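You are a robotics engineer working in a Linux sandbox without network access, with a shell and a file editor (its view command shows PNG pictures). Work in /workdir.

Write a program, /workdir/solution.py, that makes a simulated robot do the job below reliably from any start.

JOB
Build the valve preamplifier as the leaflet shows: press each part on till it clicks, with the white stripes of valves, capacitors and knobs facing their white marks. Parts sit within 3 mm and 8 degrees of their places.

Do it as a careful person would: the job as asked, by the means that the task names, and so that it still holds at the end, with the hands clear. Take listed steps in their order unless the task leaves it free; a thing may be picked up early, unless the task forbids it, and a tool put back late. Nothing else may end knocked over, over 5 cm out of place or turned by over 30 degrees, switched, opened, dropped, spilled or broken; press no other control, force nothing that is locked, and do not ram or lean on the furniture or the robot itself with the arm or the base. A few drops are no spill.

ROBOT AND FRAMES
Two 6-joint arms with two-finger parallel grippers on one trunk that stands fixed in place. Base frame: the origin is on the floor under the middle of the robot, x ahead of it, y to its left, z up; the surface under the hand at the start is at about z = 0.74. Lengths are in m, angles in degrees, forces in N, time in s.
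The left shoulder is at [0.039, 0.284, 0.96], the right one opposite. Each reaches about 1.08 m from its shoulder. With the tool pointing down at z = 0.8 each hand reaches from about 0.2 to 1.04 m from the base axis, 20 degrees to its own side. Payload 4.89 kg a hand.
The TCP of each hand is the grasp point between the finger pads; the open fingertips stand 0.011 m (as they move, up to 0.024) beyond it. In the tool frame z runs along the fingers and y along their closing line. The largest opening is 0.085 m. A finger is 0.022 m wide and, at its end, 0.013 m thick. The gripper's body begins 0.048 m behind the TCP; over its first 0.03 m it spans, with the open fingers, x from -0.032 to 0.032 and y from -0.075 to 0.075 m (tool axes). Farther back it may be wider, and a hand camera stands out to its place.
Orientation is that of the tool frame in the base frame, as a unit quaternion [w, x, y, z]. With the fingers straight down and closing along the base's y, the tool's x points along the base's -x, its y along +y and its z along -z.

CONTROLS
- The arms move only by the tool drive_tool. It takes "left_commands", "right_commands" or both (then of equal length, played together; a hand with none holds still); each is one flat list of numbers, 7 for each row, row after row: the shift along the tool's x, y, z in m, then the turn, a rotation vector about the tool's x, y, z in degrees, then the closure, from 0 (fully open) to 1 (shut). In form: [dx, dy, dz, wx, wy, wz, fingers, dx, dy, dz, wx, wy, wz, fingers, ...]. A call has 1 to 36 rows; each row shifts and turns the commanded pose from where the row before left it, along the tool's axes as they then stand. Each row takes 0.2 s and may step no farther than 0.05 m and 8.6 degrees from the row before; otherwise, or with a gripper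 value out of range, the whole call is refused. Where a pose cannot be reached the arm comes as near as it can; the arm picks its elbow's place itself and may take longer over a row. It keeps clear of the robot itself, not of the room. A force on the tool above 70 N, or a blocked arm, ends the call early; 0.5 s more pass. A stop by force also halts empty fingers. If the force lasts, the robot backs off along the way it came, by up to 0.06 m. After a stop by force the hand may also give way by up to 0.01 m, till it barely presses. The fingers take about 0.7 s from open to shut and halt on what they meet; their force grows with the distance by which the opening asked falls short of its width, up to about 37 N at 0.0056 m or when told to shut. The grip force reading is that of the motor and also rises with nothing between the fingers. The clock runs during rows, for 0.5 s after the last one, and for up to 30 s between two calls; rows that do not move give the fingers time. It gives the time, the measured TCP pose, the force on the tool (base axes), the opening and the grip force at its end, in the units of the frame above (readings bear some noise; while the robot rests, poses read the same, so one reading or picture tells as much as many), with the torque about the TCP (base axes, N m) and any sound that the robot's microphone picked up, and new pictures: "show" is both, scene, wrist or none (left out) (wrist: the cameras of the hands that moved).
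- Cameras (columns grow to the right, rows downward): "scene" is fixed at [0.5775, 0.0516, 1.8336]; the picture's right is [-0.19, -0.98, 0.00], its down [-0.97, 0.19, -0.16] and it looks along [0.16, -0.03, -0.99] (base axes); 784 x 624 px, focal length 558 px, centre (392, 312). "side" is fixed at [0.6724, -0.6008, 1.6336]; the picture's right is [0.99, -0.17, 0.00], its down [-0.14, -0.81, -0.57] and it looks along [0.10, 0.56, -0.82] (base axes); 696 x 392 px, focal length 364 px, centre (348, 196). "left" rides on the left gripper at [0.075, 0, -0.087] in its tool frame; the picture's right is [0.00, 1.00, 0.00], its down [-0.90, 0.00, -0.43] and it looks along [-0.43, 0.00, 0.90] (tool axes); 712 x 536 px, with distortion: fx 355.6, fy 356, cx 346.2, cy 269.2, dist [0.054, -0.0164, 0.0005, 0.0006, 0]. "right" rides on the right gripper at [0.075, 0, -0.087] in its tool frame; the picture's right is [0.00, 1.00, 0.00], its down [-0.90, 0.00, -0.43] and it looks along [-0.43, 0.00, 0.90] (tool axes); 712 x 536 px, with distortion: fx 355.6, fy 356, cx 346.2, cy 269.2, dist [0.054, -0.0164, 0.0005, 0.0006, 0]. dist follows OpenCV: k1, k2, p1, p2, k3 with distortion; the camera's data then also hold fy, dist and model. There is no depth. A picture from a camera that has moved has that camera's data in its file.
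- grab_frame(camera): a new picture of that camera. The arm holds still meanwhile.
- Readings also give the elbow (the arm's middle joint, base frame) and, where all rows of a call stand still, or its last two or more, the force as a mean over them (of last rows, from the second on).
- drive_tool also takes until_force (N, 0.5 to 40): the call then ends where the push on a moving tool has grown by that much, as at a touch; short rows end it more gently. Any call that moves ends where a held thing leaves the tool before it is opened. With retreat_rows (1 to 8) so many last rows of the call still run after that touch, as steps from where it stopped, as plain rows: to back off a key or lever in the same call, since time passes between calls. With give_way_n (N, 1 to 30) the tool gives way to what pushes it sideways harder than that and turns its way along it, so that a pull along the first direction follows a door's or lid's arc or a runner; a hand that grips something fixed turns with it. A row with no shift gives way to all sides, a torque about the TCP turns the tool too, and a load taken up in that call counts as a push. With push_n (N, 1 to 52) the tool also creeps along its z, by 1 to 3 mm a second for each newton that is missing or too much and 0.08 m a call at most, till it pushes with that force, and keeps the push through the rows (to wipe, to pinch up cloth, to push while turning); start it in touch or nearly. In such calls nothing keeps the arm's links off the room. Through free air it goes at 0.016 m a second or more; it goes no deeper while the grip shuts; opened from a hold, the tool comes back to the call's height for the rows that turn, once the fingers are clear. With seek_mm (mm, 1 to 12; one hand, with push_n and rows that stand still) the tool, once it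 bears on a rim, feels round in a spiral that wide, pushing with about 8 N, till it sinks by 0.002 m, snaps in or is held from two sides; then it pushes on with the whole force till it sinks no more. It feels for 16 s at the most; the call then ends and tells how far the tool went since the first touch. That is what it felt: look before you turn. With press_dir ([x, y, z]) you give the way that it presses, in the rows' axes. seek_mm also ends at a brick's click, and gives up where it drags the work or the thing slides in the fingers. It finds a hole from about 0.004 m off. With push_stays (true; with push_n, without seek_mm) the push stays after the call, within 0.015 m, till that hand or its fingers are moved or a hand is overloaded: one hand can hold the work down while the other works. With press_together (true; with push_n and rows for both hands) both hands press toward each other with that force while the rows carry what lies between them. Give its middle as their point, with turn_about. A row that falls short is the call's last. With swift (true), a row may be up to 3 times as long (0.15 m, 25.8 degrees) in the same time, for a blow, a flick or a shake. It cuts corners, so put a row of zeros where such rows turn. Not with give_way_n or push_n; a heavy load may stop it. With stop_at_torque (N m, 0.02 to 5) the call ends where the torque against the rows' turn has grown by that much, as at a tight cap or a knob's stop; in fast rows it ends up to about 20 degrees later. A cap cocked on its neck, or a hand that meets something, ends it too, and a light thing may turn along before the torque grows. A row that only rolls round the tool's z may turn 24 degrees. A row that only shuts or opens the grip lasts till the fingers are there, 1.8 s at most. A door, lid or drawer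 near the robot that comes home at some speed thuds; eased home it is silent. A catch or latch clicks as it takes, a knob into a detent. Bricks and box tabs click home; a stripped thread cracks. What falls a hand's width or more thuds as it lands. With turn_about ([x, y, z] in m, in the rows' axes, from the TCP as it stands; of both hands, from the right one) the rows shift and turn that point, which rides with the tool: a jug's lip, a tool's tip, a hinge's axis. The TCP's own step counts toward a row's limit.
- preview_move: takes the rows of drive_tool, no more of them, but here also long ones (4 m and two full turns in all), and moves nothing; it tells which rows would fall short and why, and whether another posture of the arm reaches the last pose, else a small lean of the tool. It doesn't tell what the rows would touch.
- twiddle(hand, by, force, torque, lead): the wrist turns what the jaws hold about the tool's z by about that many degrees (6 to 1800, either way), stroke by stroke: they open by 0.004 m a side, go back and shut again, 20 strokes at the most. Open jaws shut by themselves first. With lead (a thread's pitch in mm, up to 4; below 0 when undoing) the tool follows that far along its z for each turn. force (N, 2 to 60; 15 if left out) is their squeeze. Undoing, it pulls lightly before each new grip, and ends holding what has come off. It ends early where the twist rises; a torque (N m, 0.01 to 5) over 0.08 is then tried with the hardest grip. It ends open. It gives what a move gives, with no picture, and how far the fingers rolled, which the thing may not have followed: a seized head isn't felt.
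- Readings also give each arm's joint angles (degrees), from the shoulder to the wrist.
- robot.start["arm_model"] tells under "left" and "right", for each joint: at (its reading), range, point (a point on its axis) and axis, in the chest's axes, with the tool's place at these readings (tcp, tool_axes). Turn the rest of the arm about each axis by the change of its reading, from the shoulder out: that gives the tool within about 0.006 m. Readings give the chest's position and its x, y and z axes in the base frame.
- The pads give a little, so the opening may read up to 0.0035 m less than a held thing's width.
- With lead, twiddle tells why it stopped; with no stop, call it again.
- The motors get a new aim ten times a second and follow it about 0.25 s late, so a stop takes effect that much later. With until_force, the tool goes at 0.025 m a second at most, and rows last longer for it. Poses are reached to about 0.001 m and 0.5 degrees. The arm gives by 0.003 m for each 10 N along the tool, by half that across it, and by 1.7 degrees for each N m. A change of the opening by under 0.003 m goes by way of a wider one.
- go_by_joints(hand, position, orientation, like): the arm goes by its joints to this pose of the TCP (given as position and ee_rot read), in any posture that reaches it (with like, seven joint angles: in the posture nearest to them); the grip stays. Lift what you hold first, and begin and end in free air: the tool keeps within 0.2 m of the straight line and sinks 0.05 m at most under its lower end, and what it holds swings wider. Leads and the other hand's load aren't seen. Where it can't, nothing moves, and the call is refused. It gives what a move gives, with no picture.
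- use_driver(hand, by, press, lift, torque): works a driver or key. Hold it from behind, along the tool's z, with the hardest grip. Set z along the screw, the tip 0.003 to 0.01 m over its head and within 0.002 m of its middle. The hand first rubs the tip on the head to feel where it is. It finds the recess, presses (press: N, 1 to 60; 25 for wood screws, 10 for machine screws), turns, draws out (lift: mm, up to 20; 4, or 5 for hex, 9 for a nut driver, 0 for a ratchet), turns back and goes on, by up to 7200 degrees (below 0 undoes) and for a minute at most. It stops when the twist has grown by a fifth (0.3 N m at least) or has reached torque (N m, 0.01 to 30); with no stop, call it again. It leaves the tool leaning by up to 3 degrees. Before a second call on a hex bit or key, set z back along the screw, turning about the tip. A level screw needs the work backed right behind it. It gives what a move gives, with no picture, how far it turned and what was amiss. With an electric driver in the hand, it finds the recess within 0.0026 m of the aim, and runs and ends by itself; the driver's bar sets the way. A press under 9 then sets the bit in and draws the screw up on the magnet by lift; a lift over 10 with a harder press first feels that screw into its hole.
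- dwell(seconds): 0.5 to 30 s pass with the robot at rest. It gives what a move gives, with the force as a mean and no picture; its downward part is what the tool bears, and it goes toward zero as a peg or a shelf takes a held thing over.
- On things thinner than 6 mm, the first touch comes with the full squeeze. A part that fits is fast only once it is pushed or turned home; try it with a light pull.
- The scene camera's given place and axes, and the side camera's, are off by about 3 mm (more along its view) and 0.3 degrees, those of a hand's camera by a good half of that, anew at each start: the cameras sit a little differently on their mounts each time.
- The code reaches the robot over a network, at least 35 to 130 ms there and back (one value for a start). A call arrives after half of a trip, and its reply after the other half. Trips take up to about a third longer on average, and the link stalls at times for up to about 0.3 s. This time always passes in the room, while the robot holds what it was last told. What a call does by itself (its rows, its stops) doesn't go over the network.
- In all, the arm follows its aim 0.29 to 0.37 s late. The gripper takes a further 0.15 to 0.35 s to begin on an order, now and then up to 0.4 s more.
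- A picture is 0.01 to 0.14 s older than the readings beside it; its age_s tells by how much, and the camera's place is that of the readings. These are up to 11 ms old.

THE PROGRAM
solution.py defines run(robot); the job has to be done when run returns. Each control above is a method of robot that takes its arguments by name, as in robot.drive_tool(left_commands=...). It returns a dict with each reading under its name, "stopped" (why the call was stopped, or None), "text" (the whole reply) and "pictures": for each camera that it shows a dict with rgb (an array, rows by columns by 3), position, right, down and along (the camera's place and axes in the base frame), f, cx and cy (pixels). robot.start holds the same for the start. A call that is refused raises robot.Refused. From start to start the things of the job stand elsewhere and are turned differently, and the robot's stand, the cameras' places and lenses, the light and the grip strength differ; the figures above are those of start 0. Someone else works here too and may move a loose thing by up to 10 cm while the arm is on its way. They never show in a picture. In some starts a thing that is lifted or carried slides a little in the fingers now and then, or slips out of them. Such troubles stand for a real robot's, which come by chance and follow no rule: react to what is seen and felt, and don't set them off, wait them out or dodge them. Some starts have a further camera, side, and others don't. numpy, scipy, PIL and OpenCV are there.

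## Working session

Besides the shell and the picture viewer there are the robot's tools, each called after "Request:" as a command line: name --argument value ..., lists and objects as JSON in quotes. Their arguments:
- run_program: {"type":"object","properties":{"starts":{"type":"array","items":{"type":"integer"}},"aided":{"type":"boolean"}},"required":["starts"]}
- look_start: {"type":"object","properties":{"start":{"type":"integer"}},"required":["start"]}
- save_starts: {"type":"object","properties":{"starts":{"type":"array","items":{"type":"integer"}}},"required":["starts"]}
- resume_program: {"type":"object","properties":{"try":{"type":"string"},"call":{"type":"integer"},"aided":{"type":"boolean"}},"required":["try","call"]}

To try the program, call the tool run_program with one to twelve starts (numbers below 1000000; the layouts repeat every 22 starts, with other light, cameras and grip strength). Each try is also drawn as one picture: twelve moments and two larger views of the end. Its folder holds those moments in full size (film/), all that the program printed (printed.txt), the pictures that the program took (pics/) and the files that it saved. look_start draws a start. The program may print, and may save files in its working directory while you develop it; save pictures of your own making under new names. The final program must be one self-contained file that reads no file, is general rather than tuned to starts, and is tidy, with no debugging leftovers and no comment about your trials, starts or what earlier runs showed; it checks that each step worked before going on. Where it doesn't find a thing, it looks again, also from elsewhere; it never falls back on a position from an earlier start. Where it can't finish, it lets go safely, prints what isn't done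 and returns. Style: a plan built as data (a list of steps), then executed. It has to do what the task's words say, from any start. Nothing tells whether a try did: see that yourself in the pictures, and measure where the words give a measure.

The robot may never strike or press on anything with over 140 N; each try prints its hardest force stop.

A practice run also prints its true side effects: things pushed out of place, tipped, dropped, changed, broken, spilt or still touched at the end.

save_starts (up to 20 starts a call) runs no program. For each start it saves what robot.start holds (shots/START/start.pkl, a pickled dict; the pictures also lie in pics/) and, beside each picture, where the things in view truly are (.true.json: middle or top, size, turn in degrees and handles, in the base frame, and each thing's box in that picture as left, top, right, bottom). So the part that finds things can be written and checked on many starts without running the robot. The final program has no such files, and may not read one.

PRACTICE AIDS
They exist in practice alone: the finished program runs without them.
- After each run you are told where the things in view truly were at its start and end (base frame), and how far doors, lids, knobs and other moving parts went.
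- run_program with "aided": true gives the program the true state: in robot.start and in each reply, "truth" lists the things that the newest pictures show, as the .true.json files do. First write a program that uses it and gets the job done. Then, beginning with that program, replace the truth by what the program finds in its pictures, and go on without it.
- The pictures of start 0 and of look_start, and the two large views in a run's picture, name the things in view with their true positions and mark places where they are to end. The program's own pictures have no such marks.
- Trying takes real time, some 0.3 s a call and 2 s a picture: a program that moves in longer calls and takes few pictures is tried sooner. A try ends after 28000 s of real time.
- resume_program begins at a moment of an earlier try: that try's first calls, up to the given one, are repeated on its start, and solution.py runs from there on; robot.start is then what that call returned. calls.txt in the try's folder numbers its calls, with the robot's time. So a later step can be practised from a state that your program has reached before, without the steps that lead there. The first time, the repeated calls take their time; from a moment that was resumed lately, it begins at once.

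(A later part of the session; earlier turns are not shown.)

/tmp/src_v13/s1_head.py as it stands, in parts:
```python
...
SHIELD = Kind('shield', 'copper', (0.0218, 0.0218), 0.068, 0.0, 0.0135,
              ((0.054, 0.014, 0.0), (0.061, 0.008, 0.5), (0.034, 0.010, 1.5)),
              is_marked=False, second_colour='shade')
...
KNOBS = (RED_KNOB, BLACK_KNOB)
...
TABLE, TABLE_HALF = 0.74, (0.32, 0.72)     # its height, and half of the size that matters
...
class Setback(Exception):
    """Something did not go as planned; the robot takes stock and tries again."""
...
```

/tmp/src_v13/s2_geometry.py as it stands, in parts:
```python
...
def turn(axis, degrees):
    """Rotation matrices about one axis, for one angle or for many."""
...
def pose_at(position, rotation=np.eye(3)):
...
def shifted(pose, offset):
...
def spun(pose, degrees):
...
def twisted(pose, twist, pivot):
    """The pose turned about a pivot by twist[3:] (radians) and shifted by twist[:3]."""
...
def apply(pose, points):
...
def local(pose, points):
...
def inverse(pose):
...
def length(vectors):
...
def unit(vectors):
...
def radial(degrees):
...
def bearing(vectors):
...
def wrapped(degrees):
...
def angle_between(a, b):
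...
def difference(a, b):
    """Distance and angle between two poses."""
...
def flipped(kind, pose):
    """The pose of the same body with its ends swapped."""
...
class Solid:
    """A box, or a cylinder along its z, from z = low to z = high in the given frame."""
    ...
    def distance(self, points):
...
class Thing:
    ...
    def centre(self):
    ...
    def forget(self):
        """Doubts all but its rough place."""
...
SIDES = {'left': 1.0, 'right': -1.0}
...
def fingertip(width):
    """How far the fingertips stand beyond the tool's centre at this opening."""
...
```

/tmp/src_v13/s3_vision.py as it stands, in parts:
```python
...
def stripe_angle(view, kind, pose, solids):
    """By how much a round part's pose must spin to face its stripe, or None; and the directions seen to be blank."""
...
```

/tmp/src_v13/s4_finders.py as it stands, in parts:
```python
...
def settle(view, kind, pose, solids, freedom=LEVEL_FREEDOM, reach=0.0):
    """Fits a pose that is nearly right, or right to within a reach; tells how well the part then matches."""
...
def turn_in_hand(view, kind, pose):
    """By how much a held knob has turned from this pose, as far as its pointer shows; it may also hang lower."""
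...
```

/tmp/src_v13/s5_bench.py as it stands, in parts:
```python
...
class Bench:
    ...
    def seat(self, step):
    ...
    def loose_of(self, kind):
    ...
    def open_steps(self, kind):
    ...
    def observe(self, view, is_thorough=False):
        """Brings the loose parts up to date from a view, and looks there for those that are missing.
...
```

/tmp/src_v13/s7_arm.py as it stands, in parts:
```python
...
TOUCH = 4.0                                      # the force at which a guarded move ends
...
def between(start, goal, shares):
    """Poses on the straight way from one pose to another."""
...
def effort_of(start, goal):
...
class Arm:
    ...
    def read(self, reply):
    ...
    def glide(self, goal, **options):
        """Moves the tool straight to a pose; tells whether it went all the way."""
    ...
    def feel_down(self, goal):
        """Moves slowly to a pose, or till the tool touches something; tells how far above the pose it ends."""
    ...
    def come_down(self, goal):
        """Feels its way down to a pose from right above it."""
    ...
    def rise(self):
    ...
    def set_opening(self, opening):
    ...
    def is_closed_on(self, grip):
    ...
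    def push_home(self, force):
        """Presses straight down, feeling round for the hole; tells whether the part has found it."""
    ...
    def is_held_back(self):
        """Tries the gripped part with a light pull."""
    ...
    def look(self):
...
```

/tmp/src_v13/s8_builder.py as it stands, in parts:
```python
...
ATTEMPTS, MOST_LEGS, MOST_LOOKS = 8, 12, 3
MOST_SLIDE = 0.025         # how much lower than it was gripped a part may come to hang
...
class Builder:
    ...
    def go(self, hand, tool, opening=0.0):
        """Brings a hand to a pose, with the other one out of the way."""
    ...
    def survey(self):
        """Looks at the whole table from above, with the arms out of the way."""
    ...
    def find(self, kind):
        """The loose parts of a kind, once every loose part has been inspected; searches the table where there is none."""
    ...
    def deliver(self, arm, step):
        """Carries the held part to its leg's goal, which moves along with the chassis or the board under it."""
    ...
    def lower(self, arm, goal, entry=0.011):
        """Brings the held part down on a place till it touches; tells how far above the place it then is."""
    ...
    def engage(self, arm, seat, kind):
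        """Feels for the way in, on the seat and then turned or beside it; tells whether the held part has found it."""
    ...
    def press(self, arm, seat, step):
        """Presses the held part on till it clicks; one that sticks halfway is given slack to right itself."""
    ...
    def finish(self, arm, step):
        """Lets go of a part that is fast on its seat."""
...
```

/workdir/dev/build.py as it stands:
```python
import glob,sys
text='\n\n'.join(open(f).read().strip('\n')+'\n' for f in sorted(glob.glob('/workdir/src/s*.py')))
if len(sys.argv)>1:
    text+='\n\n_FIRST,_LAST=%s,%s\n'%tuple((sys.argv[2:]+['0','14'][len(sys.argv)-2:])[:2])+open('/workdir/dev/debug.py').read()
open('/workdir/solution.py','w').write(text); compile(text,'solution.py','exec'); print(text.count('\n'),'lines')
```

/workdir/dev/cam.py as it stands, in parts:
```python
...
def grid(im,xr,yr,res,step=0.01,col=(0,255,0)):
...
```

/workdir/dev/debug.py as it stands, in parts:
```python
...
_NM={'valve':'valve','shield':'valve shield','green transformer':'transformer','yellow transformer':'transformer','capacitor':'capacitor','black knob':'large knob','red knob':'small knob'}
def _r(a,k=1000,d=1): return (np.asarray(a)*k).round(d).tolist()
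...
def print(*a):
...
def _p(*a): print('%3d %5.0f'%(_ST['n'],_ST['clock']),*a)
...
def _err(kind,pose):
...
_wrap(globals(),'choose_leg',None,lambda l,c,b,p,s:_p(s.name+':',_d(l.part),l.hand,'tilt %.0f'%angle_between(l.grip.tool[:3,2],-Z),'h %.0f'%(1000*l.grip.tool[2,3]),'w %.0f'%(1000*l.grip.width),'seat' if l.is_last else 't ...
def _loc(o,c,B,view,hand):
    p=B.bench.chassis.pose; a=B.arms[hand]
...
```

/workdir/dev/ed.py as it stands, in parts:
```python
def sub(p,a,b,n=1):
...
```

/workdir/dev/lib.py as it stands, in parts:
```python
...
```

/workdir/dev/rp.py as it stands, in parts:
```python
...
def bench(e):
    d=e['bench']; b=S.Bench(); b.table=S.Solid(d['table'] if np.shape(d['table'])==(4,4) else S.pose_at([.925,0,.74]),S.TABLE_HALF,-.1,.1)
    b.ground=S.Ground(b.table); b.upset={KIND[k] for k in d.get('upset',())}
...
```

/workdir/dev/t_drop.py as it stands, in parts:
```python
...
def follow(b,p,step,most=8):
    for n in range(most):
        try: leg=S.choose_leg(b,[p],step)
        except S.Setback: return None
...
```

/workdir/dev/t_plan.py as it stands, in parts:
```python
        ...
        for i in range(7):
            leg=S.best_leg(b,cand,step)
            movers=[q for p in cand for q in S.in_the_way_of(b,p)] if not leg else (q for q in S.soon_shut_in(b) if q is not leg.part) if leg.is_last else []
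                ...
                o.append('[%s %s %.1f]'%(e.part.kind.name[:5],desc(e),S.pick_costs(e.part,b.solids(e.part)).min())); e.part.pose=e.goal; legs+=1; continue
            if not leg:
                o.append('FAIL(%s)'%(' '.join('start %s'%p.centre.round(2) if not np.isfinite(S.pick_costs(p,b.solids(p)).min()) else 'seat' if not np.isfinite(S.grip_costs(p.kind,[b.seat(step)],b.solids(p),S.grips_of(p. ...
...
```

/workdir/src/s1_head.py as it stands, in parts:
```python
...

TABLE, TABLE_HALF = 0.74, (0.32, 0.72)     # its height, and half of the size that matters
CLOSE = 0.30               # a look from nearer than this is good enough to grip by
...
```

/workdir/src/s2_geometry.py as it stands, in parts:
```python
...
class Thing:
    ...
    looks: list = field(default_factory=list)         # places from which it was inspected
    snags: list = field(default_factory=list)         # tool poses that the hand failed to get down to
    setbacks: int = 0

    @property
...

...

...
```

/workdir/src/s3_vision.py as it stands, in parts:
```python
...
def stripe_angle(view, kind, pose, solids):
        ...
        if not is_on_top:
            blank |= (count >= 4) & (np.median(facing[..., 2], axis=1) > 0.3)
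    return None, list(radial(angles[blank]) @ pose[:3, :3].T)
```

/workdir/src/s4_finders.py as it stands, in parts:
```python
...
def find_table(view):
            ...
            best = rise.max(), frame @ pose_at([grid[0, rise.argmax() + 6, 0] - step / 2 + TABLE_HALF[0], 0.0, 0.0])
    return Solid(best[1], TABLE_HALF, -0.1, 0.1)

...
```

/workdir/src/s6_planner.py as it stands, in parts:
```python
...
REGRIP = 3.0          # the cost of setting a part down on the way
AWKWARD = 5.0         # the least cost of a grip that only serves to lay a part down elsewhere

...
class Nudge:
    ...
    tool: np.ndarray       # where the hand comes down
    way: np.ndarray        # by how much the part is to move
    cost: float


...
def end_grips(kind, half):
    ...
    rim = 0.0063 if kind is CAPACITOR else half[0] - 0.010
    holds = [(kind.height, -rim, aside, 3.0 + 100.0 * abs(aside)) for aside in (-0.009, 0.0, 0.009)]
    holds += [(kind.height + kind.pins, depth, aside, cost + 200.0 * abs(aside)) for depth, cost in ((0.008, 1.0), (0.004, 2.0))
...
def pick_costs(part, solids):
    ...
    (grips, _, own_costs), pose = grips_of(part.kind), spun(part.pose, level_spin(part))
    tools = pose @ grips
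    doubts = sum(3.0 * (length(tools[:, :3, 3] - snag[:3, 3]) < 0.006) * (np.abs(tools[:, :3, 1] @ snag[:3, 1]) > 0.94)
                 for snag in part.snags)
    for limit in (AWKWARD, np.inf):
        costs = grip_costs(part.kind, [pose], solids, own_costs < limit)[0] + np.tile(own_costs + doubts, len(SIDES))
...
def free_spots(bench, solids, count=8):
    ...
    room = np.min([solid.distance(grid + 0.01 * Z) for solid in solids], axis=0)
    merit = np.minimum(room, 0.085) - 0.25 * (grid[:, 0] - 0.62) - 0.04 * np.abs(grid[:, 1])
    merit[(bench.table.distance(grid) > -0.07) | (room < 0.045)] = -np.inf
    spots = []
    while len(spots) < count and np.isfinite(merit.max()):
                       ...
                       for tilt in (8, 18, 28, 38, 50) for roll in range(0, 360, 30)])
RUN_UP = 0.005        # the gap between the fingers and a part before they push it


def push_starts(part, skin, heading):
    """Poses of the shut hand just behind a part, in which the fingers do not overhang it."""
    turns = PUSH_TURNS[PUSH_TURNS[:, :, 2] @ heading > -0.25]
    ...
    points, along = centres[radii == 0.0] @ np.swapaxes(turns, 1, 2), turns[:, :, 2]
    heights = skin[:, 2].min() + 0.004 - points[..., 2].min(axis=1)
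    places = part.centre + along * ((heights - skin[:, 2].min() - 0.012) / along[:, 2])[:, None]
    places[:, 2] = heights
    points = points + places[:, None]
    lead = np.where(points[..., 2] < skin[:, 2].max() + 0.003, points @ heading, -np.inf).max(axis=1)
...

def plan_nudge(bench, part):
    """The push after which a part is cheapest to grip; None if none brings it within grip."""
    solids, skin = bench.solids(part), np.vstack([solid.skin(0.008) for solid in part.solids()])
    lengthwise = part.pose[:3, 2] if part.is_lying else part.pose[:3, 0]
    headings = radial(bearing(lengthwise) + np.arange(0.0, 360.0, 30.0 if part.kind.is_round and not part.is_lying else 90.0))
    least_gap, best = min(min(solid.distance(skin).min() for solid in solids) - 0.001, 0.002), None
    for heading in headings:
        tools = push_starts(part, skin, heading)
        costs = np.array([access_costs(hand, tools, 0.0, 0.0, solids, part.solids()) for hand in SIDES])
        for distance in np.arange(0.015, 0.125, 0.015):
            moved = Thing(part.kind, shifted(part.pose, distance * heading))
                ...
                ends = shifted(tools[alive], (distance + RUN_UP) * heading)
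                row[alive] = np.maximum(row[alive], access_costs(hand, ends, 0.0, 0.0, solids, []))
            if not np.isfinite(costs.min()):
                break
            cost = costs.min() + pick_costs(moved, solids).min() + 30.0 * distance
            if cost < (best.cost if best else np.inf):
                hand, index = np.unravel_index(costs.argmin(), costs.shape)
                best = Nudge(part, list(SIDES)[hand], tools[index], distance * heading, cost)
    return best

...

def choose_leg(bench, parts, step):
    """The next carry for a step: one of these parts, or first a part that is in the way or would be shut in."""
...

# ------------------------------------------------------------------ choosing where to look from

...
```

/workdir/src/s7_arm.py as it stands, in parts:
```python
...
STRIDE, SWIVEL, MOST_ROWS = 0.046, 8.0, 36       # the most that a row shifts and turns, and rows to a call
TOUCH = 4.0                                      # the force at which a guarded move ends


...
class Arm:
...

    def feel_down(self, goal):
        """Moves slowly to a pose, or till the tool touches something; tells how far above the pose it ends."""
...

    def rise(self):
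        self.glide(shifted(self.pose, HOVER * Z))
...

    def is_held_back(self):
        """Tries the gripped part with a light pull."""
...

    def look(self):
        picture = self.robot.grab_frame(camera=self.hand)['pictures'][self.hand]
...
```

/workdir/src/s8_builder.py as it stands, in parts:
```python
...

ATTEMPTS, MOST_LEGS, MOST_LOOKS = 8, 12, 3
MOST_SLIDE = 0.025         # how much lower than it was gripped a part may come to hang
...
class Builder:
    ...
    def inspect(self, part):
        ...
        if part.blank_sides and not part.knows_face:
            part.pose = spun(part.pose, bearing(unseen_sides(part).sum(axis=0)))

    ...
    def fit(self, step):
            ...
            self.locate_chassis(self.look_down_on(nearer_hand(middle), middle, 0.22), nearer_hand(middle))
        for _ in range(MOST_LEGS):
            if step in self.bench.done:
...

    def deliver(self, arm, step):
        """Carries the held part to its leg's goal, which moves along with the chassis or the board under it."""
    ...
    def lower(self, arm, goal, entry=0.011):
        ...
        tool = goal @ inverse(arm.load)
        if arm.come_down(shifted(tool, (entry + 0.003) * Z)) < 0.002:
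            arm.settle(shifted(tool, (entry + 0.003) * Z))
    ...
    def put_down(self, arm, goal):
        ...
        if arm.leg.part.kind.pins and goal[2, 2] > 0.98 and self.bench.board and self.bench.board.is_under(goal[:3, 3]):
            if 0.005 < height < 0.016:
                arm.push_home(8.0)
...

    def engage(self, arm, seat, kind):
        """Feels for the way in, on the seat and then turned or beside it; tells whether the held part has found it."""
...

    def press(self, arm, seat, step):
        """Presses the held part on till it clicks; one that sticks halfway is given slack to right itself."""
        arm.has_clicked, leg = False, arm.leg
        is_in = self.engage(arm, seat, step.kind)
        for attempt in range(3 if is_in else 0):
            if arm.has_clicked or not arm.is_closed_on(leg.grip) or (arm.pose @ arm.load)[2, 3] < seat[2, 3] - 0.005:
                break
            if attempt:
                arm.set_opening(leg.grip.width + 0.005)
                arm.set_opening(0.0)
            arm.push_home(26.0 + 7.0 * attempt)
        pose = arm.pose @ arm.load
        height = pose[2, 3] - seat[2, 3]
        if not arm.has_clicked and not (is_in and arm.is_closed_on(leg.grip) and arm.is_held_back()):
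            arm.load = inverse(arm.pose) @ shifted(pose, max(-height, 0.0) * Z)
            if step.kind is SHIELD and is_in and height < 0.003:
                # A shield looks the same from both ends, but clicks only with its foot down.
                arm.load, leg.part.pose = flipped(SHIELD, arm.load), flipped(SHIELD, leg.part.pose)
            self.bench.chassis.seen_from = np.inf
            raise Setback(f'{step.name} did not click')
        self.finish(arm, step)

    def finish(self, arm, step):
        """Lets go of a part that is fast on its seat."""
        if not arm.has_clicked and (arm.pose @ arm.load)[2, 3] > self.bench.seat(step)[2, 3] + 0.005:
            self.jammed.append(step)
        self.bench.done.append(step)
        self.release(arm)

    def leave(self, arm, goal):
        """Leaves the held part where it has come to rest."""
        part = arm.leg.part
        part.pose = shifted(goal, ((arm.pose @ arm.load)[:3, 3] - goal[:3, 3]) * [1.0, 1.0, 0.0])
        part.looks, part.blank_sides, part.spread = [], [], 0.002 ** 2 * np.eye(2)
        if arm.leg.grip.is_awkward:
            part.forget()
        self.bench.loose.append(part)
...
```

View /workdir/v/o.png

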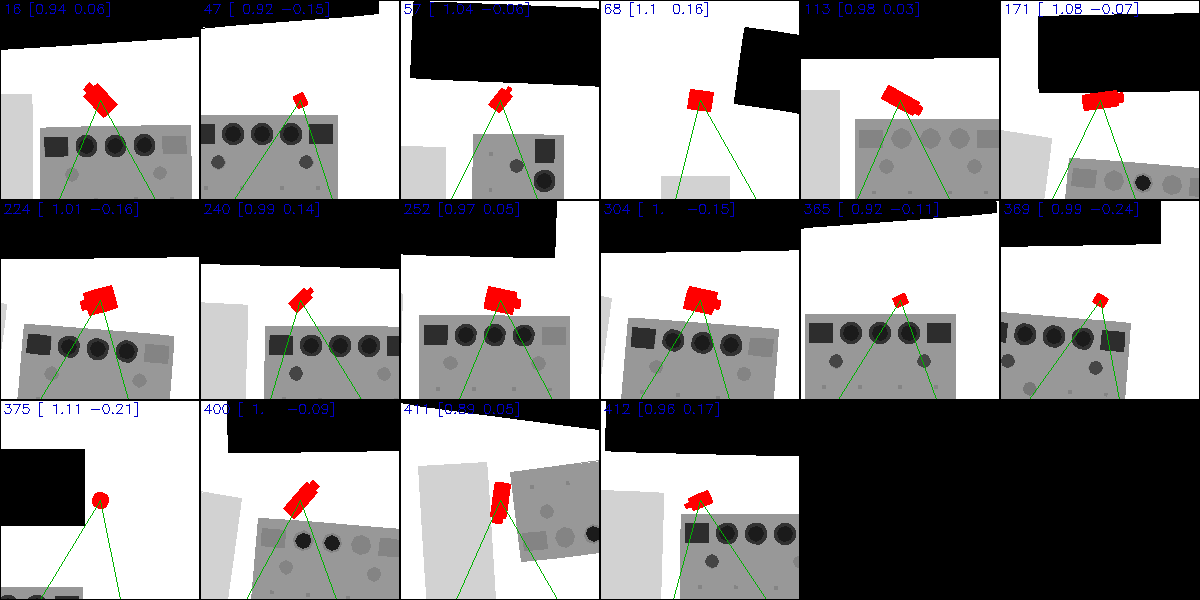

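```bash
cd /workdir; dev/dv <<'E'
from ed import *
sub('s1',"TABLE, TABLE_HALF","TABLE, TABLE_HALF")
sub('s4',"Solid(best[1], TABLE_HALF, -0.1, 0.1)","Solid(best[1], TABLE_HALF, -0.2, 0.2)")
sub('s6','''    merit = np.minimum(room, 0.085) - 0.25 * (grid[:, 0] - 0.62) - 0.04 * np.abs(grid[:, 1])
    merit[(bench.table.distance(grid) > -0.07) | (room < 0.045)] = -np.inf
''','''    inset = -bench.table.distance(grid)
    merit = np.minimum(room, 0.085) + 0.7 * np.minimum(inset, 0.14) - 0.25 * grid[:, 0] - 0.04 * np.abs(grid[:, 1])
    merit[(inset < 0.07) | (room < 0.045)] = -np.inf
''')
sub('s6','''AWKWARD = 5.0 ''','''NUDGE = 3.0           # the cost of pushing it along the table
AWKWARD = 5.0 ''')
sub('s6','''def plan_nudge(bench, part):
    """The push after which a part is cheapest to grip; None if none brings it within grip."""
    solids, skin = bench.solids(part), np.vstack([solid.skin(0.008) for solid in part.solids()])
''','''def plan_nudge(bench, part):
    """The push after which a part is cheapest to grip; None if none is worth its cost."""
    solids, skin = bench.solids(part), np.vstack([solid.skin(0.008) for solid in part.solids()])
    bound = pick_costs(part, solids).min() - NUDGE
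    if bound < AWKWARD or part.nudges >= MOST_NUDGES:
        return None
''')
sub('s6','''            if cost < (best.cost if best else np.inf):
                hand, index = np.unravel_index(costs.argmin(), costs.shape)
                best = Nudge(part, list(SIDES)[hand], tools[index], distance * heading, cost)
''','''            if cost < bound:
                hand, index = np.unravel_index(costs.argmin(), costs.shape)
                bound, best = cost, Nudge(part, list(SIDES)[hand], tools[index], distance * heading)
''')
sub('s6','''    way: np.ndarray        # by how much the part is to move
    cost: float
''','''    way: np.ndarray        # by how much the part is to move
''')
sub('s6','''RUN_UP = 0.005        # the gap between the fingers and a part before they push it
''','''RUN_UP = 0.005        # the gap between the fingers and a part before they push it
MOST_NUDGES = 4
''')
block('s6','def choose_leg(','# ------------------------------------------------------------------ choosing where','''def worthwhile_moves(bench, parts, step):
    """The moves that would further a step, the most urgent first; None stands for one that cannot be made."""
    leg = best_leg(bench, parts, step)
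    if leg is None:
        yield from (early_leg(bench, other) for part in parts for other in in_the_way_of(bench, part))
        yield from (plan_nudge(bench, part) for part in parts)
    elif leg.is_last:
        for other in soon_shut_in(bench):
            if other is not leg.part:
                yield plan_nudge(bench, other) or early_leg(bench, other)
    elif leg.grip.is_awkward:
        yield plan_nudge(bench, leg.part)
    yield leg


def choose_move(bench, parts, step):
    """The next carry or nudge for a step: of one of these parts, or first of one that is in the way or would be shut in."""
    move = next(filter(None, worthwhile_moves(bench, parts, step)), None)
    if move is None:
        for part in parts:
            part.forget()
        raise Setback(f'no grip brings a {step.kind.name} to its seat')
    return move


''')
sub('s2','''    snags: list = field(default_factory=list)         # tool poses that the hand failed to get down to
    setbacks: int = 0
''','''    snags: list = field(default_factory=list)         # tool poses at which the hand failed to get hold of it
    setbacks: int = 0
    nudges: int = 0
''')
sub('s3',"(np.median(facing[..., 2], axis=1) > 0.3)","(np.median(facing[..., 2], axis=1) > 0.45)")
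sub('s8',"ATTEMPTS, MOST_LEGS, MOST_LOOKS = 8, 12, 3","ATTEMPTS, MOST_MOVES, MOST_LOOKS = 8, 16, 4")
sub('s8',"bearing(unseen_sides(part).sum(axis=0))","bearing(unseen_sides(part).sum(axis=0) + 0.01 * Y)")
block('s8',"        for _ in range(MOST_LEGS):","    def deliver(",'''        for _ in range(MOST_MOVES):
            if step in self.bench.done:
                return
            if self.bench.board and np.isinf(self.bench.board.seen_from):
                self.survey()
            move = choose_move(self.bench, self.find(step.kind), step)
            try:
                if isinstance(move, Nudge):
                    self.nudge(move)
                elif self.pick(move):
                    self.deliver(self.arms[move.hand], step)
            except Setback:
                move.part.setbacks += 1
                self.bench.upset.add(move.part.kind)
                raise
        raise Setback(f'{step.name} takes too many moves')

    def approach(self, part, hand, tool, opening):
        """Brings a hand over a tool pose that is meant for a part; tells whether the part is still where it was."""
        planned = part.pose
        self.bench.observe(self.go(hand, shifted(tool, HOVER * Z), opening).look())
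        return part in self.bench.loose and np.all(np.array(difference(planned, part.pose)) < (0.006, 8.0))

    def nudge(self, nudge):
        """Pushes a part along with the shut fingers; where it ends is then found by looking."""
        arm, part, planned, heading = self.arms[nudge.hand], nudge.part, nudge.part.centre, unit(nudge.way)
        if self.approach(part, nudge.hand, nudge.tool, 0.0):
            part.nudges += 1
            tool = shifted(nudge.tool, (part.centre - planned) * [1.0, 1.0, 0.0])
            if arm.come_down(tool) < 0.003:
                arm.feel_down(shifted(tool, nudge.way + RUN_UP * heading))
                part.pose = shifted(part.pose, max((arm.pose - tool)[:3, 3] @ heading - RUN_UP, 0.0) * heading)
                arm.glide(shifted(arm.pose, -RUN_UP * heading))
            part.forget()
            self.bench.upset.add(part.kind)
            arm.rise()

    def pick(self, leg):
        """Grips the leg's part and lifts it; tells False where the plan turns out to hold no longer."""
        bench, arm, part, grip = self.bench, self.arms[leg.hand], leg.part, leg.grip
        if (not self.approach(part, leg.hand, part.pose @ grip.tool, grip.opening) or (leg.is_last and not part.knows_face)
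                or not is_accessible(leg.hand, part.pose @ grip.tool, grip, bench.solids(part))):
            return False
        arm.has_clicked, tool = False, part.pose @ grip.tool
        is_down = arm.come_down(tool) < 0.003
        if is_down:
            arm.settle(tool)
            arm.set_opening(0.0)
        if not (is_down and arm.is_closed_on(grip)):
            arm.set_opening(max(grip.opening, arm.width + SLACK * is_down))
            part.forget()
            part.snags.append(tool)
            raise Setback(f'the fingers did not {"close on" if is_down else "get down to"} the {part.kind.name}')
        arm.leg, arm.load = leg, pose_at(local(arm.pose, tool[:3, 3]) * [1.0, 0.0, 1.0]) @ inverse(grip.tool)
        bench.loose.remove(part)
        bench.held = part
        for step in bench.open_steps(part.kind):
            if length(bench.seat(step)[:3, 3] - part.pose[:3, 3]) < 0.02 and part.is_upright and not arm.draw_out(0.015):
                self.coax(arm, bench.seat(step))
                self.finish(arm, step)
                return False
        arm.rise()
        return True

''')
block('s8',"    def engage(","    def finish(",'''    def press(self, arm, seat, step):
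        """Presses the held part on till it clicks. Where it does not, it is drawn out and tried beside the seat, or turned."""
        arm.has_clicked, kind, leg = False, step.kind, arm.leg
        turned = [spun(seat, count * kind.play) for count in (1, -1, 2, -2) if kind.pins]
        beside = [shifted(seat, offset) for offset in 0.0025 * radial([0.0, 120.0, 240.0])]
        for aim in (seat, beside[0], *turned[:2], *beside[1:], *turned[2:]):
            if aim is not seat and not is_accessible(arm.hand, aim @ inverse(arm.load), leg.grip, self.bench.solids()):
                continue
            height = self.lower(arm, aim, kind.entry)
            if height > kind.entry + MOST_SLIDE or not arm.is_closed_on(leg.grip):
                break
            if not arm.has_clicked and ((kind is SHIELD and height < 0.003) or arm.push_home(18.0)):
                self.coax(arm, seat)
            height = (arm.pose @ arm.load)[2, 3] - seat[2, 3]
            arm.load = inverse(arm.pose) @ shifted(arm.pose @ arm.load, max(-height, 0.0) * Z)
            if arm.has_clicked or not arm.draw_out(max(kind.entry - max(height, 0.0), 0.0) + 0.004):
                return self.finish(arm, step)
            if kind is SHIELD and height < 0.003:
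                # A shield looks the same from both ends, but clicks only with its foot down.
                arm.load, leg.part.pose = flipped(SHIELD, arm.load), flipped(SHIELD, leg.part.pose)
                break
        self.bench.chassis.seen_from = np.inf
        raise Setback(f'{step.name} did not click')

    def coax(self, arm, seat):
        """Presses harder on a part that is halfway in, and gives it slack to right itself."""
        grip = arm.leg.grip
        for attempt in range(3):
            if arm.has_clicked or not arm.is_closed_on(grip) or (arm.pose @ arm.load)[2, 3] < seat[2, 3] - 0.005:
                break
            if attempt:
                arm.set_opening(grip.width + 0.005)
                arm.set_opening(0.0)
            arm.push_home(26.0 + 7.0 * attempt)

''')
block('s7',"    def is_held_back(","    def look(",'''    def draw_out(self, height):
        """Lifts the gripped part with no more than a light pull; tells whether it came."""
        self.follow([self.pose] * 3)
        return self.glide(shifted(self.pose, height * Z), until_force=PULL) or self.width < 0.01

''')
sub('s7','''TOUCH = 4.0                                      # the force at which a guarded move ends
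''','''TOUCH, PULL = 4.0, 12.0                          # the forces at which a guarded move and a light pull end
''')
E
sed -i 's/choose_leg/choose_move/g' dev/debug.py dev/t_drop.py; grep -n "is_held_back\|_PULL\|choose_move" dev/debug.py
sed -i 's/S.TABLE_HALF,-.1,.1/S.TABLE_HALF,-.2,.2/' dev/rp.py
python3 dev/build.py >/dev/null; dev/dv <<'E'
from rp import *
for run in sorted(glob.glob('/workdir/runs/01[23]_*')):
    key=(int(run.split('/')[-1][:3]),int(run.split('start')[-1])); L=load(key); out=[]
    for n,e in L.items():
        h=e['bench']['held']
        if e['by'][1]=='deliver' and h and h['kind']=='capacitor' and e['file']:
            P=e['arm']['pose']@e['arm']['load']
            if P[2,2]<.98 or P[2,3]<.89: continue
            t=nearest_truth(e,S.CAPACITOR,S.apply(P,[0,0,.015]))
            if not t: continue
            v=view(e,L); a=S.turn_in_hand(v,S.CAPACITOR,P); a0,bl=S.stripe_angle(v,S.CAPACITOR,P,[])
            exp=bool(bl) and (np.array(bl)@P[:3,0]).max()>.999
            out.append('true %.0f got %.0f%s tilt %.0f|'%(S.wrapped(t['yaw']-90-S.bearing(P[:3,0])),a,'' if a0 is not None else ' none'+' BLANK'*int(exp),S.angle_between(e['arm']['pose'][:3,2],-S.Z)))
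    print(key[1],*out)
E
```

```text
49:_wrap(globals(),'choose_move',_first)
50:_wrap(Arm,'is_held_back',None,lambda o,c,a:_p('   pull',o,a.force))
52:    if _PULL and a.has_clicked and st.kind.name not in _ST.setdefault('pulled',set()) and int(B.robot.start['left_position'][0]*1e4)%3==0: _ST['pulled'].add(st.kind.name); a.is_held_back(); a.follow([shifted(a.pose,-.003*Z)])
53:_PULL=True
55:_wrap(globals(),'choose_move',None,lambda l,c,b,p,s:_p(s.name+':',_d(l.part),l.hand,'tilt %.0f'%angle_between(l.grip.tool[:3,2],-Z),'h %.0f'%(1000*l.grip.tool[2,3]),'w %.0f'%(1000*l.grip.width),'seat' if l.is_last else 'to %s%s'%(_r(l.goal[:3,3],1,3),'' if l.goal[2,2]>.9 else 'L'),'cost %.1f'%l.cost))
57 true 1 got 0 tilt 30|
70 true -0 got -1 tilt 0| true -0 got 1 tilt 15|
71 true -0 got 27 tilt 0| true -0 got 21 tilt 15|
72 true -3 got -8 tilt 0| true -1 got 0 none BLANK tilt 60|
75 true 1 got 2 tilt 0| true -0 got 1 tilt 30|
78 true 0 got 5 tilt 0| true 1 got 0 none BLANK tilt 60|
80 true 1 got 5 tilt 0| true 0 got 1 tilt 15|
81 true -0 got 6 tilt 0| true 13 got 0 none BLANK tilt 60| true -1 got 0 none BLANK tilt 60|
83 true 1 got -18 tilt 45| true 1 got 1 tilt 0|
84 true -3 got -9 tilt 15| true -3 got -7 tilt 60|
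86 true 0 got -2 tilt 0| true 1 got -0 tilt 15|
87 true 0 got -95 tilt 0| true -0 got -174 tilt 15|
101 true -0 got 7 tilt 30|
104 true -0 got -0 tilt 15| true -0 got 0 none tilt 60|
107 true 1 got -4 tilt 0| true 1 got -0 tilt 0|
88 true -2 got -2 tilt 1| true -7 got -4 tilt 15|
89 true -0 got -2 tilt 0| true 163 got 0 none tilt 60| true -1 got -7 tilt 0|
90 true 1 got -15 tilt 15| true 2 got -1 tilt 0|
91 true -1 got 1 tilt 60| true 12 got 14 tilt 15|
92 true -1 got -1 tilt 0| true 0 got 1 tilt 15|
95 true -8 got 0 tilt 60| true 0 got 0 tilt 15|
96 true 1 got 0 tilt 0| true 0 got 0 tilt 0|
98 true 1 got -133 tilt 30| true 2 got 3 tilt 0|
99 true -4 got -4 tilt 0| true 0 got -0 tilt 1|
```

```bash
cd /workdir; grep -B4 -A8 "come to rest" runs/012_start72/log.txt runs/013_start89/log.txt | cut -d- -f2- | cut -c1-170; dev/dv <<'E'
from rp import *
ims=[]
for key in ((12,72),(13,89)):
    L=load(key); lines=open(rundir(key)+'/log.txt').read().split('\n'); i=[i for i,l in enumerate(lines) if 'come to rest' in l][0]; n0=int(lines[i-1].split()[0])
    n=max(n for n in L if n<n0); e=L[n]; b=bench(e); v=view(e,L); P=e['arm']['pose']@e['arm']['load']
    tb=[t for t in e['truth'] if 'board' in t['name']]
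    print(key,n,P[:3,3].round(3),b.board.pose[:3,3].round(3),S.bearing(b.board.pose[:3,0]).round(1),[(t['centre'],t['yaw']) for t in tb],b.board.seen_from,'tool tilt',S.angle_between(e['arm']['pose'][:3,2],-S.Z))
    ims.append(crop(v,P[:3,3]-.03*S.Z,.12,450,[(S.CAPACITOR,P,(0,255,0)),(S.BOARD,b.board.pose,(255,0,255)),(S.CAPACITOR,S.shifted(P,-.1*S.Z),(0,255,255))]))
sheet(ims,2)
E
```

```text
214   572     r push ok snap F [-0.5, 0.4, 0.2] w 0.0379  [0.0003, 0.0003, -0.0071]
214   572    seated [-0.0, -0.7, -1.8]
216   574 left capacitor: capacitor[0.671, 0.11, 0.753]L left tilt 45 h 38 w 26 to [0.755, 0.257, 0.756] cost 6.0
227   605    lowered 16.5 err[0.0, -0.0, 1.0] yaw-1 tilt0/0
runs/012_start72/log.txt:Setback: the capacitor does not come to rest
227   605    state [('l', [0.76, 0.239, 0.81], [16.0, 58.0, 55.0, 86.0, 127.0, -50.0], 0.0263)]
233   619    lowered -0.0 notruth
244   647 left capacitor: capacitor[0.672, 0.111, 0.753]L left tilt 45 h 38 w 26 to [0.755, 0.258, 0.756] cost 6.0
257   705    lowered 0.8 err[-0.0, -0.0, 1.0] yaw-3 tilt0/1
259   708 left capacitor: capacitor[0.756, 0.257, 0.777] left tilt 0 h 35 w 26 seat cost 0.0
266   727    chassis [0.2, 2.3] -0.06 n 46
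270   736    lowered 13.0 err[1.0, 0.0, 3.0] yaw3 tilt0/0
271   740     l push ok snap F [-1.4, 0.0, 1.4] w 0.0264  [0.0016, -0.001, -0.0108]
-
346   967    state [('r', [0.778, -0.025, 0.852], [14.0, 52.0, 96.0, 206.0, 70.0, -12.0], 0.0266)]
352   981    lowered 1.4 notruth
363  1009 right capacitor: capacitor[0.747, -0.284, 0.753]L right tilt 60 h 34 w 26 to [0.695, 0.359, 0.756] cost 7.3
374  1037    lowered 16.4 err[-1.0, -0.0, 0.0] yaw-3 tilt0/1
runs/013_start89/log.txt:Setback: the capacitor does not come to rest
374  1037    state [('r', [0.685, 0.343, 0.807], [38.0, 73.0, 55.0, 186.0, 71.0, -11.0], 0.0263)]
381  1052    lowered 0.2 notruth
391  1077 right capacitor: capacitor[0.747, -0.284, 0.753]L right tilt 60 h 34 w 26 to [0.695, 0.359, 0.756] cost 7.3
405  1108    lowered 0.1 err[-0.0, 0.0, 1.0] yaw2 tilt0/0
407  1111 right capacitor: capacitor[0.695, 0.358, 0.777] left tilt 0 h 35 w 26 seat cost 0.3
422  1149    lowered 5.7 err[0.0, 0.0, -0.0] yaw1 tilt0/1
423  1156     l push ok snap F [-0.1, 0.4, 1.3] w 0.0268  [0.0002, -0.0005, -0.0053]
423  1156    seated [-0.7, -0.9, -0.6]
(12, 72) 226 [0.756 0.256 0.854] [0.86  0.221 0.74 ] -0.0 [([0.86, 0.22, 0.748], -90.0)] 0.3608680126655952 tool tilt 45.17216951322461
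(13, 89) 372 [0.699 0.361 0.86 ] [0.799 0.32  0.74 ] -1.9 [([0.799, 0.319, 0.748], -92.0)] 0.16160016258788376 tool tilt 60.384886280920846
```

View /workdir/v/o.png

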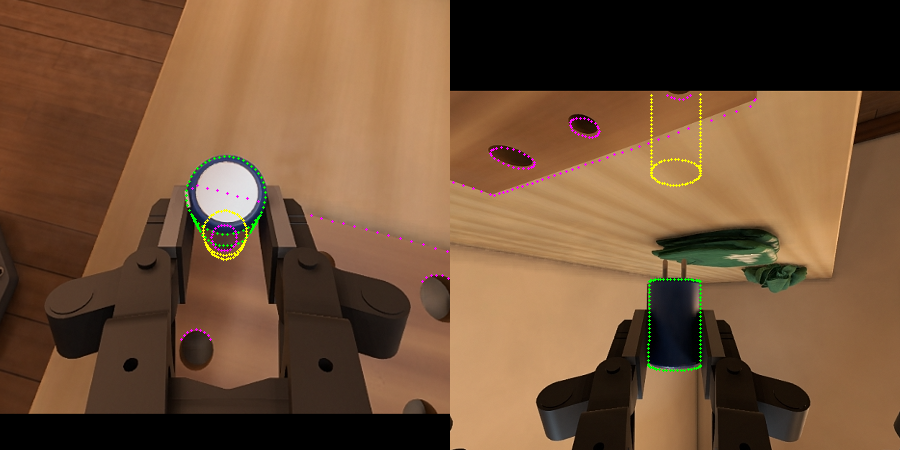

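```bash
cd /workdir; dev/dv <<'E'
from ed import *
block('s7',"    def feel_down(","    def rise(",'''    def feel_along(self, goal):
        """Moves slowly to a pose, or till the tool touches something."""
        count = int(np.ceil(max(2.0 * effort_of(self.pose, goal), 1.0)))
        self.follow(between(self.pose, goal, np.arange(1, count + 1) / count), until_force=TOUCH)

    def come_down(self, goal):
        """Feels its way down to a pose from right above it; tells whether it got there."""
        above = shifted(goal, (self.pose[2, 3] - goal[2, 3]) * Z)
        if np.any(np.array(difference(self.pose, above)) > (0.0025, 3.0)):
            self.glide(above)
        self.feel_along(goal)
        return self.pose[2, 3] - goal[2, 3] < (0.003 if self.stop else 0.007)

''')
sub('s7',"until_force=PULL)","until_force=PULL + max(self.force[2], 0.0))")
sub('s7',"4.0, 12.0  ","4.0, 9.0   ")
sub('s8',"if arm.come_down(tool) < 0.003:","if arm.come_down(tool):")
sub('s8',"is_down = arm.come_down(tool) < 0.003","is_down = arm.come_down(tool)")
sub('s8',"if arm.come_down(shifted(tool, (entry + 0.003) * Z)) < 0.002:","if arm.come_down(shifted(tool, (entry + 0.003) * Z)):")
sub('s8',"arm.feel_down(","arm.feel_along(",0)
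sub('s8',"if 0.005 < height < 0.016:","if 0.005 < height < 0.020:")
s=open('/workdir/dev/debug.py').read()
i=s.index("_wrap(Arm,'is_held_back'"); j=s.index("def _loc(")
s=s[:i]+'''_wrap(Arm,'draw_out',None,lambda o,c,a,h:_p('   draw out',round(h,4),o,a.force))
def _knob(B,a,st):
    if _KNOB and a.has_clicked and st.kind in KNOBS and st.name in ('knob BASS','knob GAIN'):
        seat=B.bench.seat(st); p0=a.pose
        for d in (0,12,0):
            a.glide(twisted(p0,np.r_[np.zeros(5),np.radians(d)],seat[:3,3]),**(dict(stop_at_torque=.3) if d else {})); v=a.look()
            _p('   knob test',d,a.stop[:60],'seen %.1f'%turn_in_hand(v,st.kind,seat),_err(st.kind,seat))
_KNOB=True
_wrap(Builder,'finish',_knob)
def _mv(l,c,b,p,s):
    if isinstance(l,Nudge): return _p(s.name+':',_d(l.part),l.hand,'NUDGE lean %.0f'%angle_between(l.tool[:3,2],-Z),'axis %.0f'%bearing(l.part.pose[:3,2]),'way',_r(l.way),'cost 0')
    _p(s.name+':',_d(l.part),l.hand,'tilt %.0f'%angle_between(l.grip.tool[:3,2],-Z),'h %.0f'%(1000*l.grip.tool[2,3]),'w %.0f'%(1000*l.grip.width),'seat' if l.is_last else 'to %s%s'%(_r(l.goal[:3,3],1,3),'' if l.goal[2,2]>.9 else 'L'),'cost %.1f'%l.cost)
_wrap(globals(),'choose_move',None,_mv)
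def _nd(o,c,B,n):
    B.arms[n.hand].look(); _p('   nudged, expect',_d(n.part),'truth',[(t['centre'],t['yaw'],t['tilt']) for t in _ST['truth'] if t['name']==_NM[n.part.kind.name] and length(n.part.centre-t['centre'])<.2])
_wrap(Builder,'nudge',None,_nd)
'''+s[j:]
open('/workdir/dev/debug.py','w').write(s)
s=open('/workdir/dev/t_plan.py').read()
i=s.index("            leg=S.best_leg(b,cand,step)"); j=s.index("            if not leg:")
s=s[:i]+'''            leg=next(filter(None,S.worthwhile_moves(b,cand,step)),None)
            if isinstance(leg,S.Nudge):
                p=leg.part; c0=S.pick_costs(p,b.solids(p)).min(); p.pose=S.shifted(p.pose,leg.way); p.nudges+=1
                o.append('[NUDGE %s %s %.1f>%.1f]'%(p.centre[:2].round(2),(1000*leg.way[:2]).round(),c0,S.pick_costs(p,b.solids(p)).min())); continue
            if leg and leg.part not in cand:
                e=leg; o.append('[%s %s %.1f]'%(e.part.kind.name[:5],desc(e),S.pick_costs(e.part,b.solids(e.part)).min())); e.part.pose=e.goal; legs+=1; continue
'''+s[j:]
open('/workdir/dev/t_plan.py','w').write(s)
E
python3 dev/build.py >/dev/null; time (dev/dv t_plan.py 0 1 2 3 4 5 6 7 8 9 10 > /tmp/d1.txt &  dev/dv t_plan.py 13 11 12 14 15 16 17 18 19 20 21 > /tmp/d2.txt; wait); cat /tmp/d1.txt /tmp/d2.txt
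```

```text
0 17 l30u>l45 l30u>r0 l75u>l15 39
1 18 [black r15u 0.6]>l15 l75u>l0 r135L*14>r45u>l0 59
2 17 [capac lEL 8.1]>r15 l45u>l15 l75u>l0 70
3 16 l45u>l0 l45u>l15 19
4 18 [red k r15u 0.6]>r0 r15u>r0 l75u>l0 l75u>r15 30
5 17 l15u>r0 l60u>r15 l75u>r15 24
6 19 l30u>[yello r30u 0.3]>l30 l45u>l0 l60u>l30 r30u>r0 24
7 17 l45u>r15 l60u>l0 l75u>l15 25
8 17 r30u>r0 l75u>r0 l60u>r0 23
9 17 r45u>r0 lEL*19>l45u>r30 33
10 18 l75u>l30 l105L*15>l60u>l0 r0u>l15 39
13 19 [capac rEL 10.4]>r0 r30u>r15 l30u>l0 l60u>l30 l60u>l0 51
11 17 l45u>r0 l120L*14>l45u>r0 46
12 16 l0u>r45 l45u>r15 24
14 18 [yello r45u 0.4]>r15 r45u>l0 l120L*18>l45u>l15 36
15 17 l30u>l0 l45u>l0 l45u>l0 18
16 19 [capac rEL 8.4]>[red k l30u 1.9]>r15 l30u>r0 r45u>r15 r60u>r15 43
17 19 l30u>l15 l30u>r30 l60u>l45 l75u>l0 r0u>l30 17
18 20 r45u>[yello r30u 0.2]>[red k r15u 0.7]>r15 l60u>r15 l105L*14>l60u>r15 41
19 18 [capac rEL 10.2]>r0 l30u>r45 l45u>r0 r45u>r0 43
20 18 [yello r45u 0.7]>[capac lEL 7.3]>l15 l45u>l0 l60u>l15 48
21 16 l60u>l0 l45u>l15 17
real	6m34.685s
user	12m18.868s
sys	0m27.643s
```

```bash
cd /workdir; dev/dv <<'E'
from t_plan import *
from top import top,sheet
b=true_bench(13); p=[p for p in b.loose_of(S.CAPACITOR) if p.centre[0]>1][0]
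solids, skin = b.solids(p), np.vstack([s.skin(0.008) for s in p.solids()])
G,gaps,own=S.grips_of(p.kind)
def best(q):
    c=S.pick_costs(q,solids); o=[]
    for w in np.unique(gaps[:,0]):
        m=np.tile(gaps[:,0]==w,2); o.append('%.0f:%.1f'%(1000*w,c[m].min()))
    return o
print(p.centre,best(p))
for h in S.radial(S.bearing(p.pose[:3,2])+np.arange(0,360,90.)):
    tools=S.push_starts(p,skin,h); c=[S.access_costs(hand,tools,0.,0.,solids,p.solids()).min().round(1) for hand in S.SIDES]
    print(h.round(2),c)
    for d in (.015,.03,.05,.08,.12):
        print('    ',d,'gap %.0f'%(1000*min(s.distance(skin+d*h).min() for s in solids)),best(S.Thing(p.kind,S.shifted(p.pose,d*h))))
sheet([top(b,p,400,.3)],1)
E
```

```text
[ 1.02904494 -0.01258356  0.7532    ] ['26:inf', '42:10.4', '53:inf']
[-0.17  0.98  0.  ] [np.float64(inf), np.float64(inf)]
     0.015 gap 40 ['26:inf', '42:inf', '53:inf']
     0.03 gap 40 ['26:inf', '42:11.9', '53:inf']
     0.05 gap 42 ['26:8.5', '42:9.8', '53:inf']
     0.08 gap 41 ['26:5.4', '42:8.6', '53:8.3']
     0.12 gap 3 ['26:inf', '42:inf', '53:inf']
[-0.98 -0.17  0.  ] [np.float64(inf), np.float64(inf)]
     0.015 gap 25 ['26:inf', '42:inf', '53:inf']
     0.03 gap 10 ['26:inf', '42:inf', '53:inf']
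     0.05 gap -8 ['26:inf', '42:inf', '53:inf']
     0.08 gap -25 ['26:inf', '42:inf', '53:inf']
     0.12 gap -26 ['26:inf', '42:inf', '53:inf']
[ 0.17 -0.98  0.  ] [np.float64(0.8), np.float64(inf)]
     0.015 gap 36 ['26:inf', '42:inf', '53:inf']
     0.03 gap 33 ['26:inf', '42:10.6', '53:inf']
     0.05 gap 29 ['26:inf', '42:9.0', '53:9.7']
     0.08 gap 22 ['26:inf', '42:10.1', '53:10.4']
     0.12 gap 14 ['26:inf', '42:10.6', '53:10.4']
[0.98 0.17 0.  ] [np.float64(inf), np.float64(inf)]
     0.015 gap 25 ['26:inf', '42:inf', '53:inf']
     0.03 gap 11 ['26:inf', '42:inf', '53:inf']
     0.05 gap -2 ['26:inf', '42:inf', '53:inf']
     0.08 gap -2 ['26:inf', '42:inf', '53:inf']
     0.12 gap 27 ['26:inf', '42:inf', '53:inf']
```

View /workdir/v/o.png

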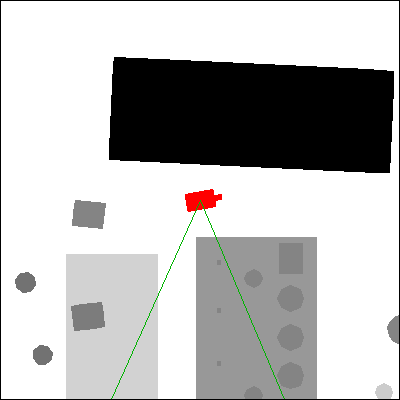

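```bash
cd /workdir; dev/dv <<'E'
from ed import *
sub('s6','''def push_starts(part, skin, heading):
    """Poses of the shut hand just behind a part, in which the fingers do not overhang it."""''','''def push_starts(part, skin, heading, height):
    """Poses of the shut hand just behind a part, with its tip so high, in which the fingers do not overhang the part."""''')
sub('s6','''    heights = skin[:, 2].min() + 0.004 - points[..., 2].min(axis=1)
    places = part.centre + along * ((heights - skin[:, 2].min() - 0.012) / along[:, 2])[:, None]
    places[:, 2] = heights
''','''    rises = height - points[..., 2].min(axis=1)
    places = part.centre + along * ((rises - height - 0.007) / along[:, 2])[:, None]
    places[:, 2] = skin[:, 2].min() + rises
''')
sub('s6','''        tools = push_starts(part, skin, heading)
        costs = np.array([access_costs(hand, tools, 0.0, 0.0, solids, part.solids()) for hand in SIDES])
''','''        tools = np.concatenate([push_starts(part, skin, heading, height) for height in (0.007, 0.012, 0.016)])
        costs = np.array([access_costs(hand, tools, 0.0, 0.0, solids, part.solids()) for hand in SIDES])
        costs += 40.0 * (tools[:, 2, 3] + fingertip(0.0) * tools[:, 2, 2] - skin[:, 2].min())
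''')
sub('s6',"row[alive] = np.maximum(row[alive], access_costs(hand, ends, 0.0, 0.0, solids, []))","row[alive] += 0.2 * access_costs(hand, ends, 0.0, 0.0, solids, [])")
sub('s6',"pick_costs(moved, solids).min() + 30.0 * distance","pick_costs(moved, solids).min() + 15.0 * distance")
E
python3 dev/build.py >/dev/null; dev/dv <<'E'
from t_plan import *
b=true_bench(13); p=[p for p in b.loose_of(S.CAPACITOR) if p.centre[0]>1][0]
p.pose=S.pose_at([1.0296,-.0234,.7532],S.turn(S.Z,-80)@S.turn(S.Y,90)); p.pose=S.shifted(p.pose,-.021*p.pose[:3,2])
solids, skin = b.solids(p), np.vstack([s.skin(0.008) for s in p.solids()])
G,gaps,own=S.grips_of(p.kind)
def best(q):
    c=S.pick_costs(q,solids); o=[]
    for w in np.unique(gaps[:,0]):
        m=np.tile(gaps[:,0]==w,2); o.append('%.0f:%.1f'%(1000*w,c[m].min()))
    return o
print(p.centre,best(p))
for h in S.radial(S.bearing(p.pose[:3,2])+np.arange(0,360,90.)):
  for z in (.007,.012,.016):
    tools=S.push_starts(p,skin,h,z); c=[S.access_costs(hand,tools,0.,0.,solids,p.solids()).min().round(1) for hand in S.SIDES]
    print(h.round(2),z,*c)
for d in (.03,.045,.06,.075,.09): print(d,best(S.Thing(p.kind,S.shifted(p.pose,-d*p.pose[:3,2]))))
S.NUDGE=-20; n=S.plan_nudge(b,p); print(n and (n.hand,n.way,S.angle_between(n.tool[:3,2],-S.Z)))
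E
```

```text
[ 1.0296 -0.0234  0.7532] ['26:inf', '42:12.5', '53:inf']
[ 0.17 -0.98  0.  ] 0.007 0.1 1.3
[ 0.17 -0.98  0.  ] 0.012 0.0 0.9
[ 0.17 -0.98  0.  ] 0.016 0.0 0.9
[0.98 0.17 0.  ] 0.007 inf inf
[0.98 0.17 0.  ] 0.012 inf inf
[0.98 0.17 0.  ] 0.016 inf inf
[-0.17  0.98  0.  ] 0.007 inf inf
[-0.17  0.98  0.  ] 0.012 inf 1.5
[-0.17  0.98  0.  ] 0.016 inf 0.6
[-0.98 -0.17  0.  ] 0.007 inf inf
[-0.98 -0.17  0.  ] 0.012 inf inf
[-0.98 -0.17  0.  ] 0.016 inf inf
0.03 ['26:inf', '42:12.6', '53:inf']
0.045 ['26:8.2', '42:inf', '53:inf']
0.06 ['26:8.4', '42:9.8', '53:9.1']
0.075 ['26:5.6', '42:8.8', '53:8.4']
0.09 ['26:5.4', '42:8.6', '53:8.6']
('right', array([-0.00781417,  0.04431635,  0.        ]), np.float64(38.00000000014667))
```

```bash
cd /workdir; dev/dv <<'E'
from ed import *
sub('s6',"(kind.height, -rim, aside, 3.0 + 100.0 * abs(aside))","(kind.height, -rim, aside, 6.0 + 100.0 * abs(aside))")
sub('s6','''    tools = pose @ grips
    doubts = sum(3.0 * (length(tools[:, :3, 3] - snag[:3, 3]) < 0.006) * (np.abs(tools[:, :3, 1] @ snag[:3, 1]) > 0.94)
                 for snag in part.snags)
''','''    tools, tip = (pose @ grips)[:, :3], [0.0, 0.0, 0.02, 1.0]
    doubts = sum(3.0 * (length((tools - snag[:3]) @ tip) < 0.006) * (np.abs(tools[:, :, 1] @ snag[:3, 1]) > 0.94)
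                 for snag in part.snags)
''')
s=open('/workdir/dev/debug.py').read()
s=s.replace("def _loc(",'''_FORCE=True; _wm=worthwhile_moves
def worthwhile_moves(bench,parts,step):
    for p in parts if _FORCE else ():
        if p.is_lying and p.nudges==0 and p.centre[0]<1.0:
            p.nudges+=1; r=np.random.default_rng(int(p.centre[0]*1e6)); sol=bench.solids(p); skin=np.vstack([s.skin(.008) for s in p.solids()])
            for h in radial(bearing(p.pose[:3,2])+r.permutation(4)*90.):
                d=r.choice([.03,.06]); tools=push_starts(p,skin,h,r.choice([.007,.012,.016]))
                if min(s.distance(skin+f*h).min() for s in sol for f in (d/2,d,d+.03))<.005 or bench.table.distance(p.centre+d*h)>-.1 and h[0]<0: continue
                c=np.array([access_costs(a,tools,0.,0.,sol,p.solids())+access_costs(a,shifted(tools,(d+.005)*h),0.,0.,sol,[]) for a in SIDES])
                if np.isfinite(c.min()):
                    a,i=np.unravel_index(c.argmin(),c.shape); yield Nudge(p,list(SIDES)[a],tools[i],d*h)
    yield from _wm(bench,parts,step)
def _loc(''',1)
open('/workdir/dev/debug.py','w').write(s)
E
python3 dev/build.py debug 8 11; cat dev/build.py
```

```text
2378 lines
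import glob,sys
text='\n\n'.join(open(f).read().strip('\n')+'\n' for f in sorted(glob.glob('/workdir/src/s*.py')))
if len(sys.argv)>1:
    text+='\n\n_FIRST,_LAST=%s,%s\n'%tuple((sys.argv[2:]+['0','14'][len(sys.argv)-2:])[:2])+open('/workdir/dev/debug.py').read()
open('/workdir/solution.py','w').write(text); compile(text,'solution.py','exec'); print(text.count('\n'),'lines')
```

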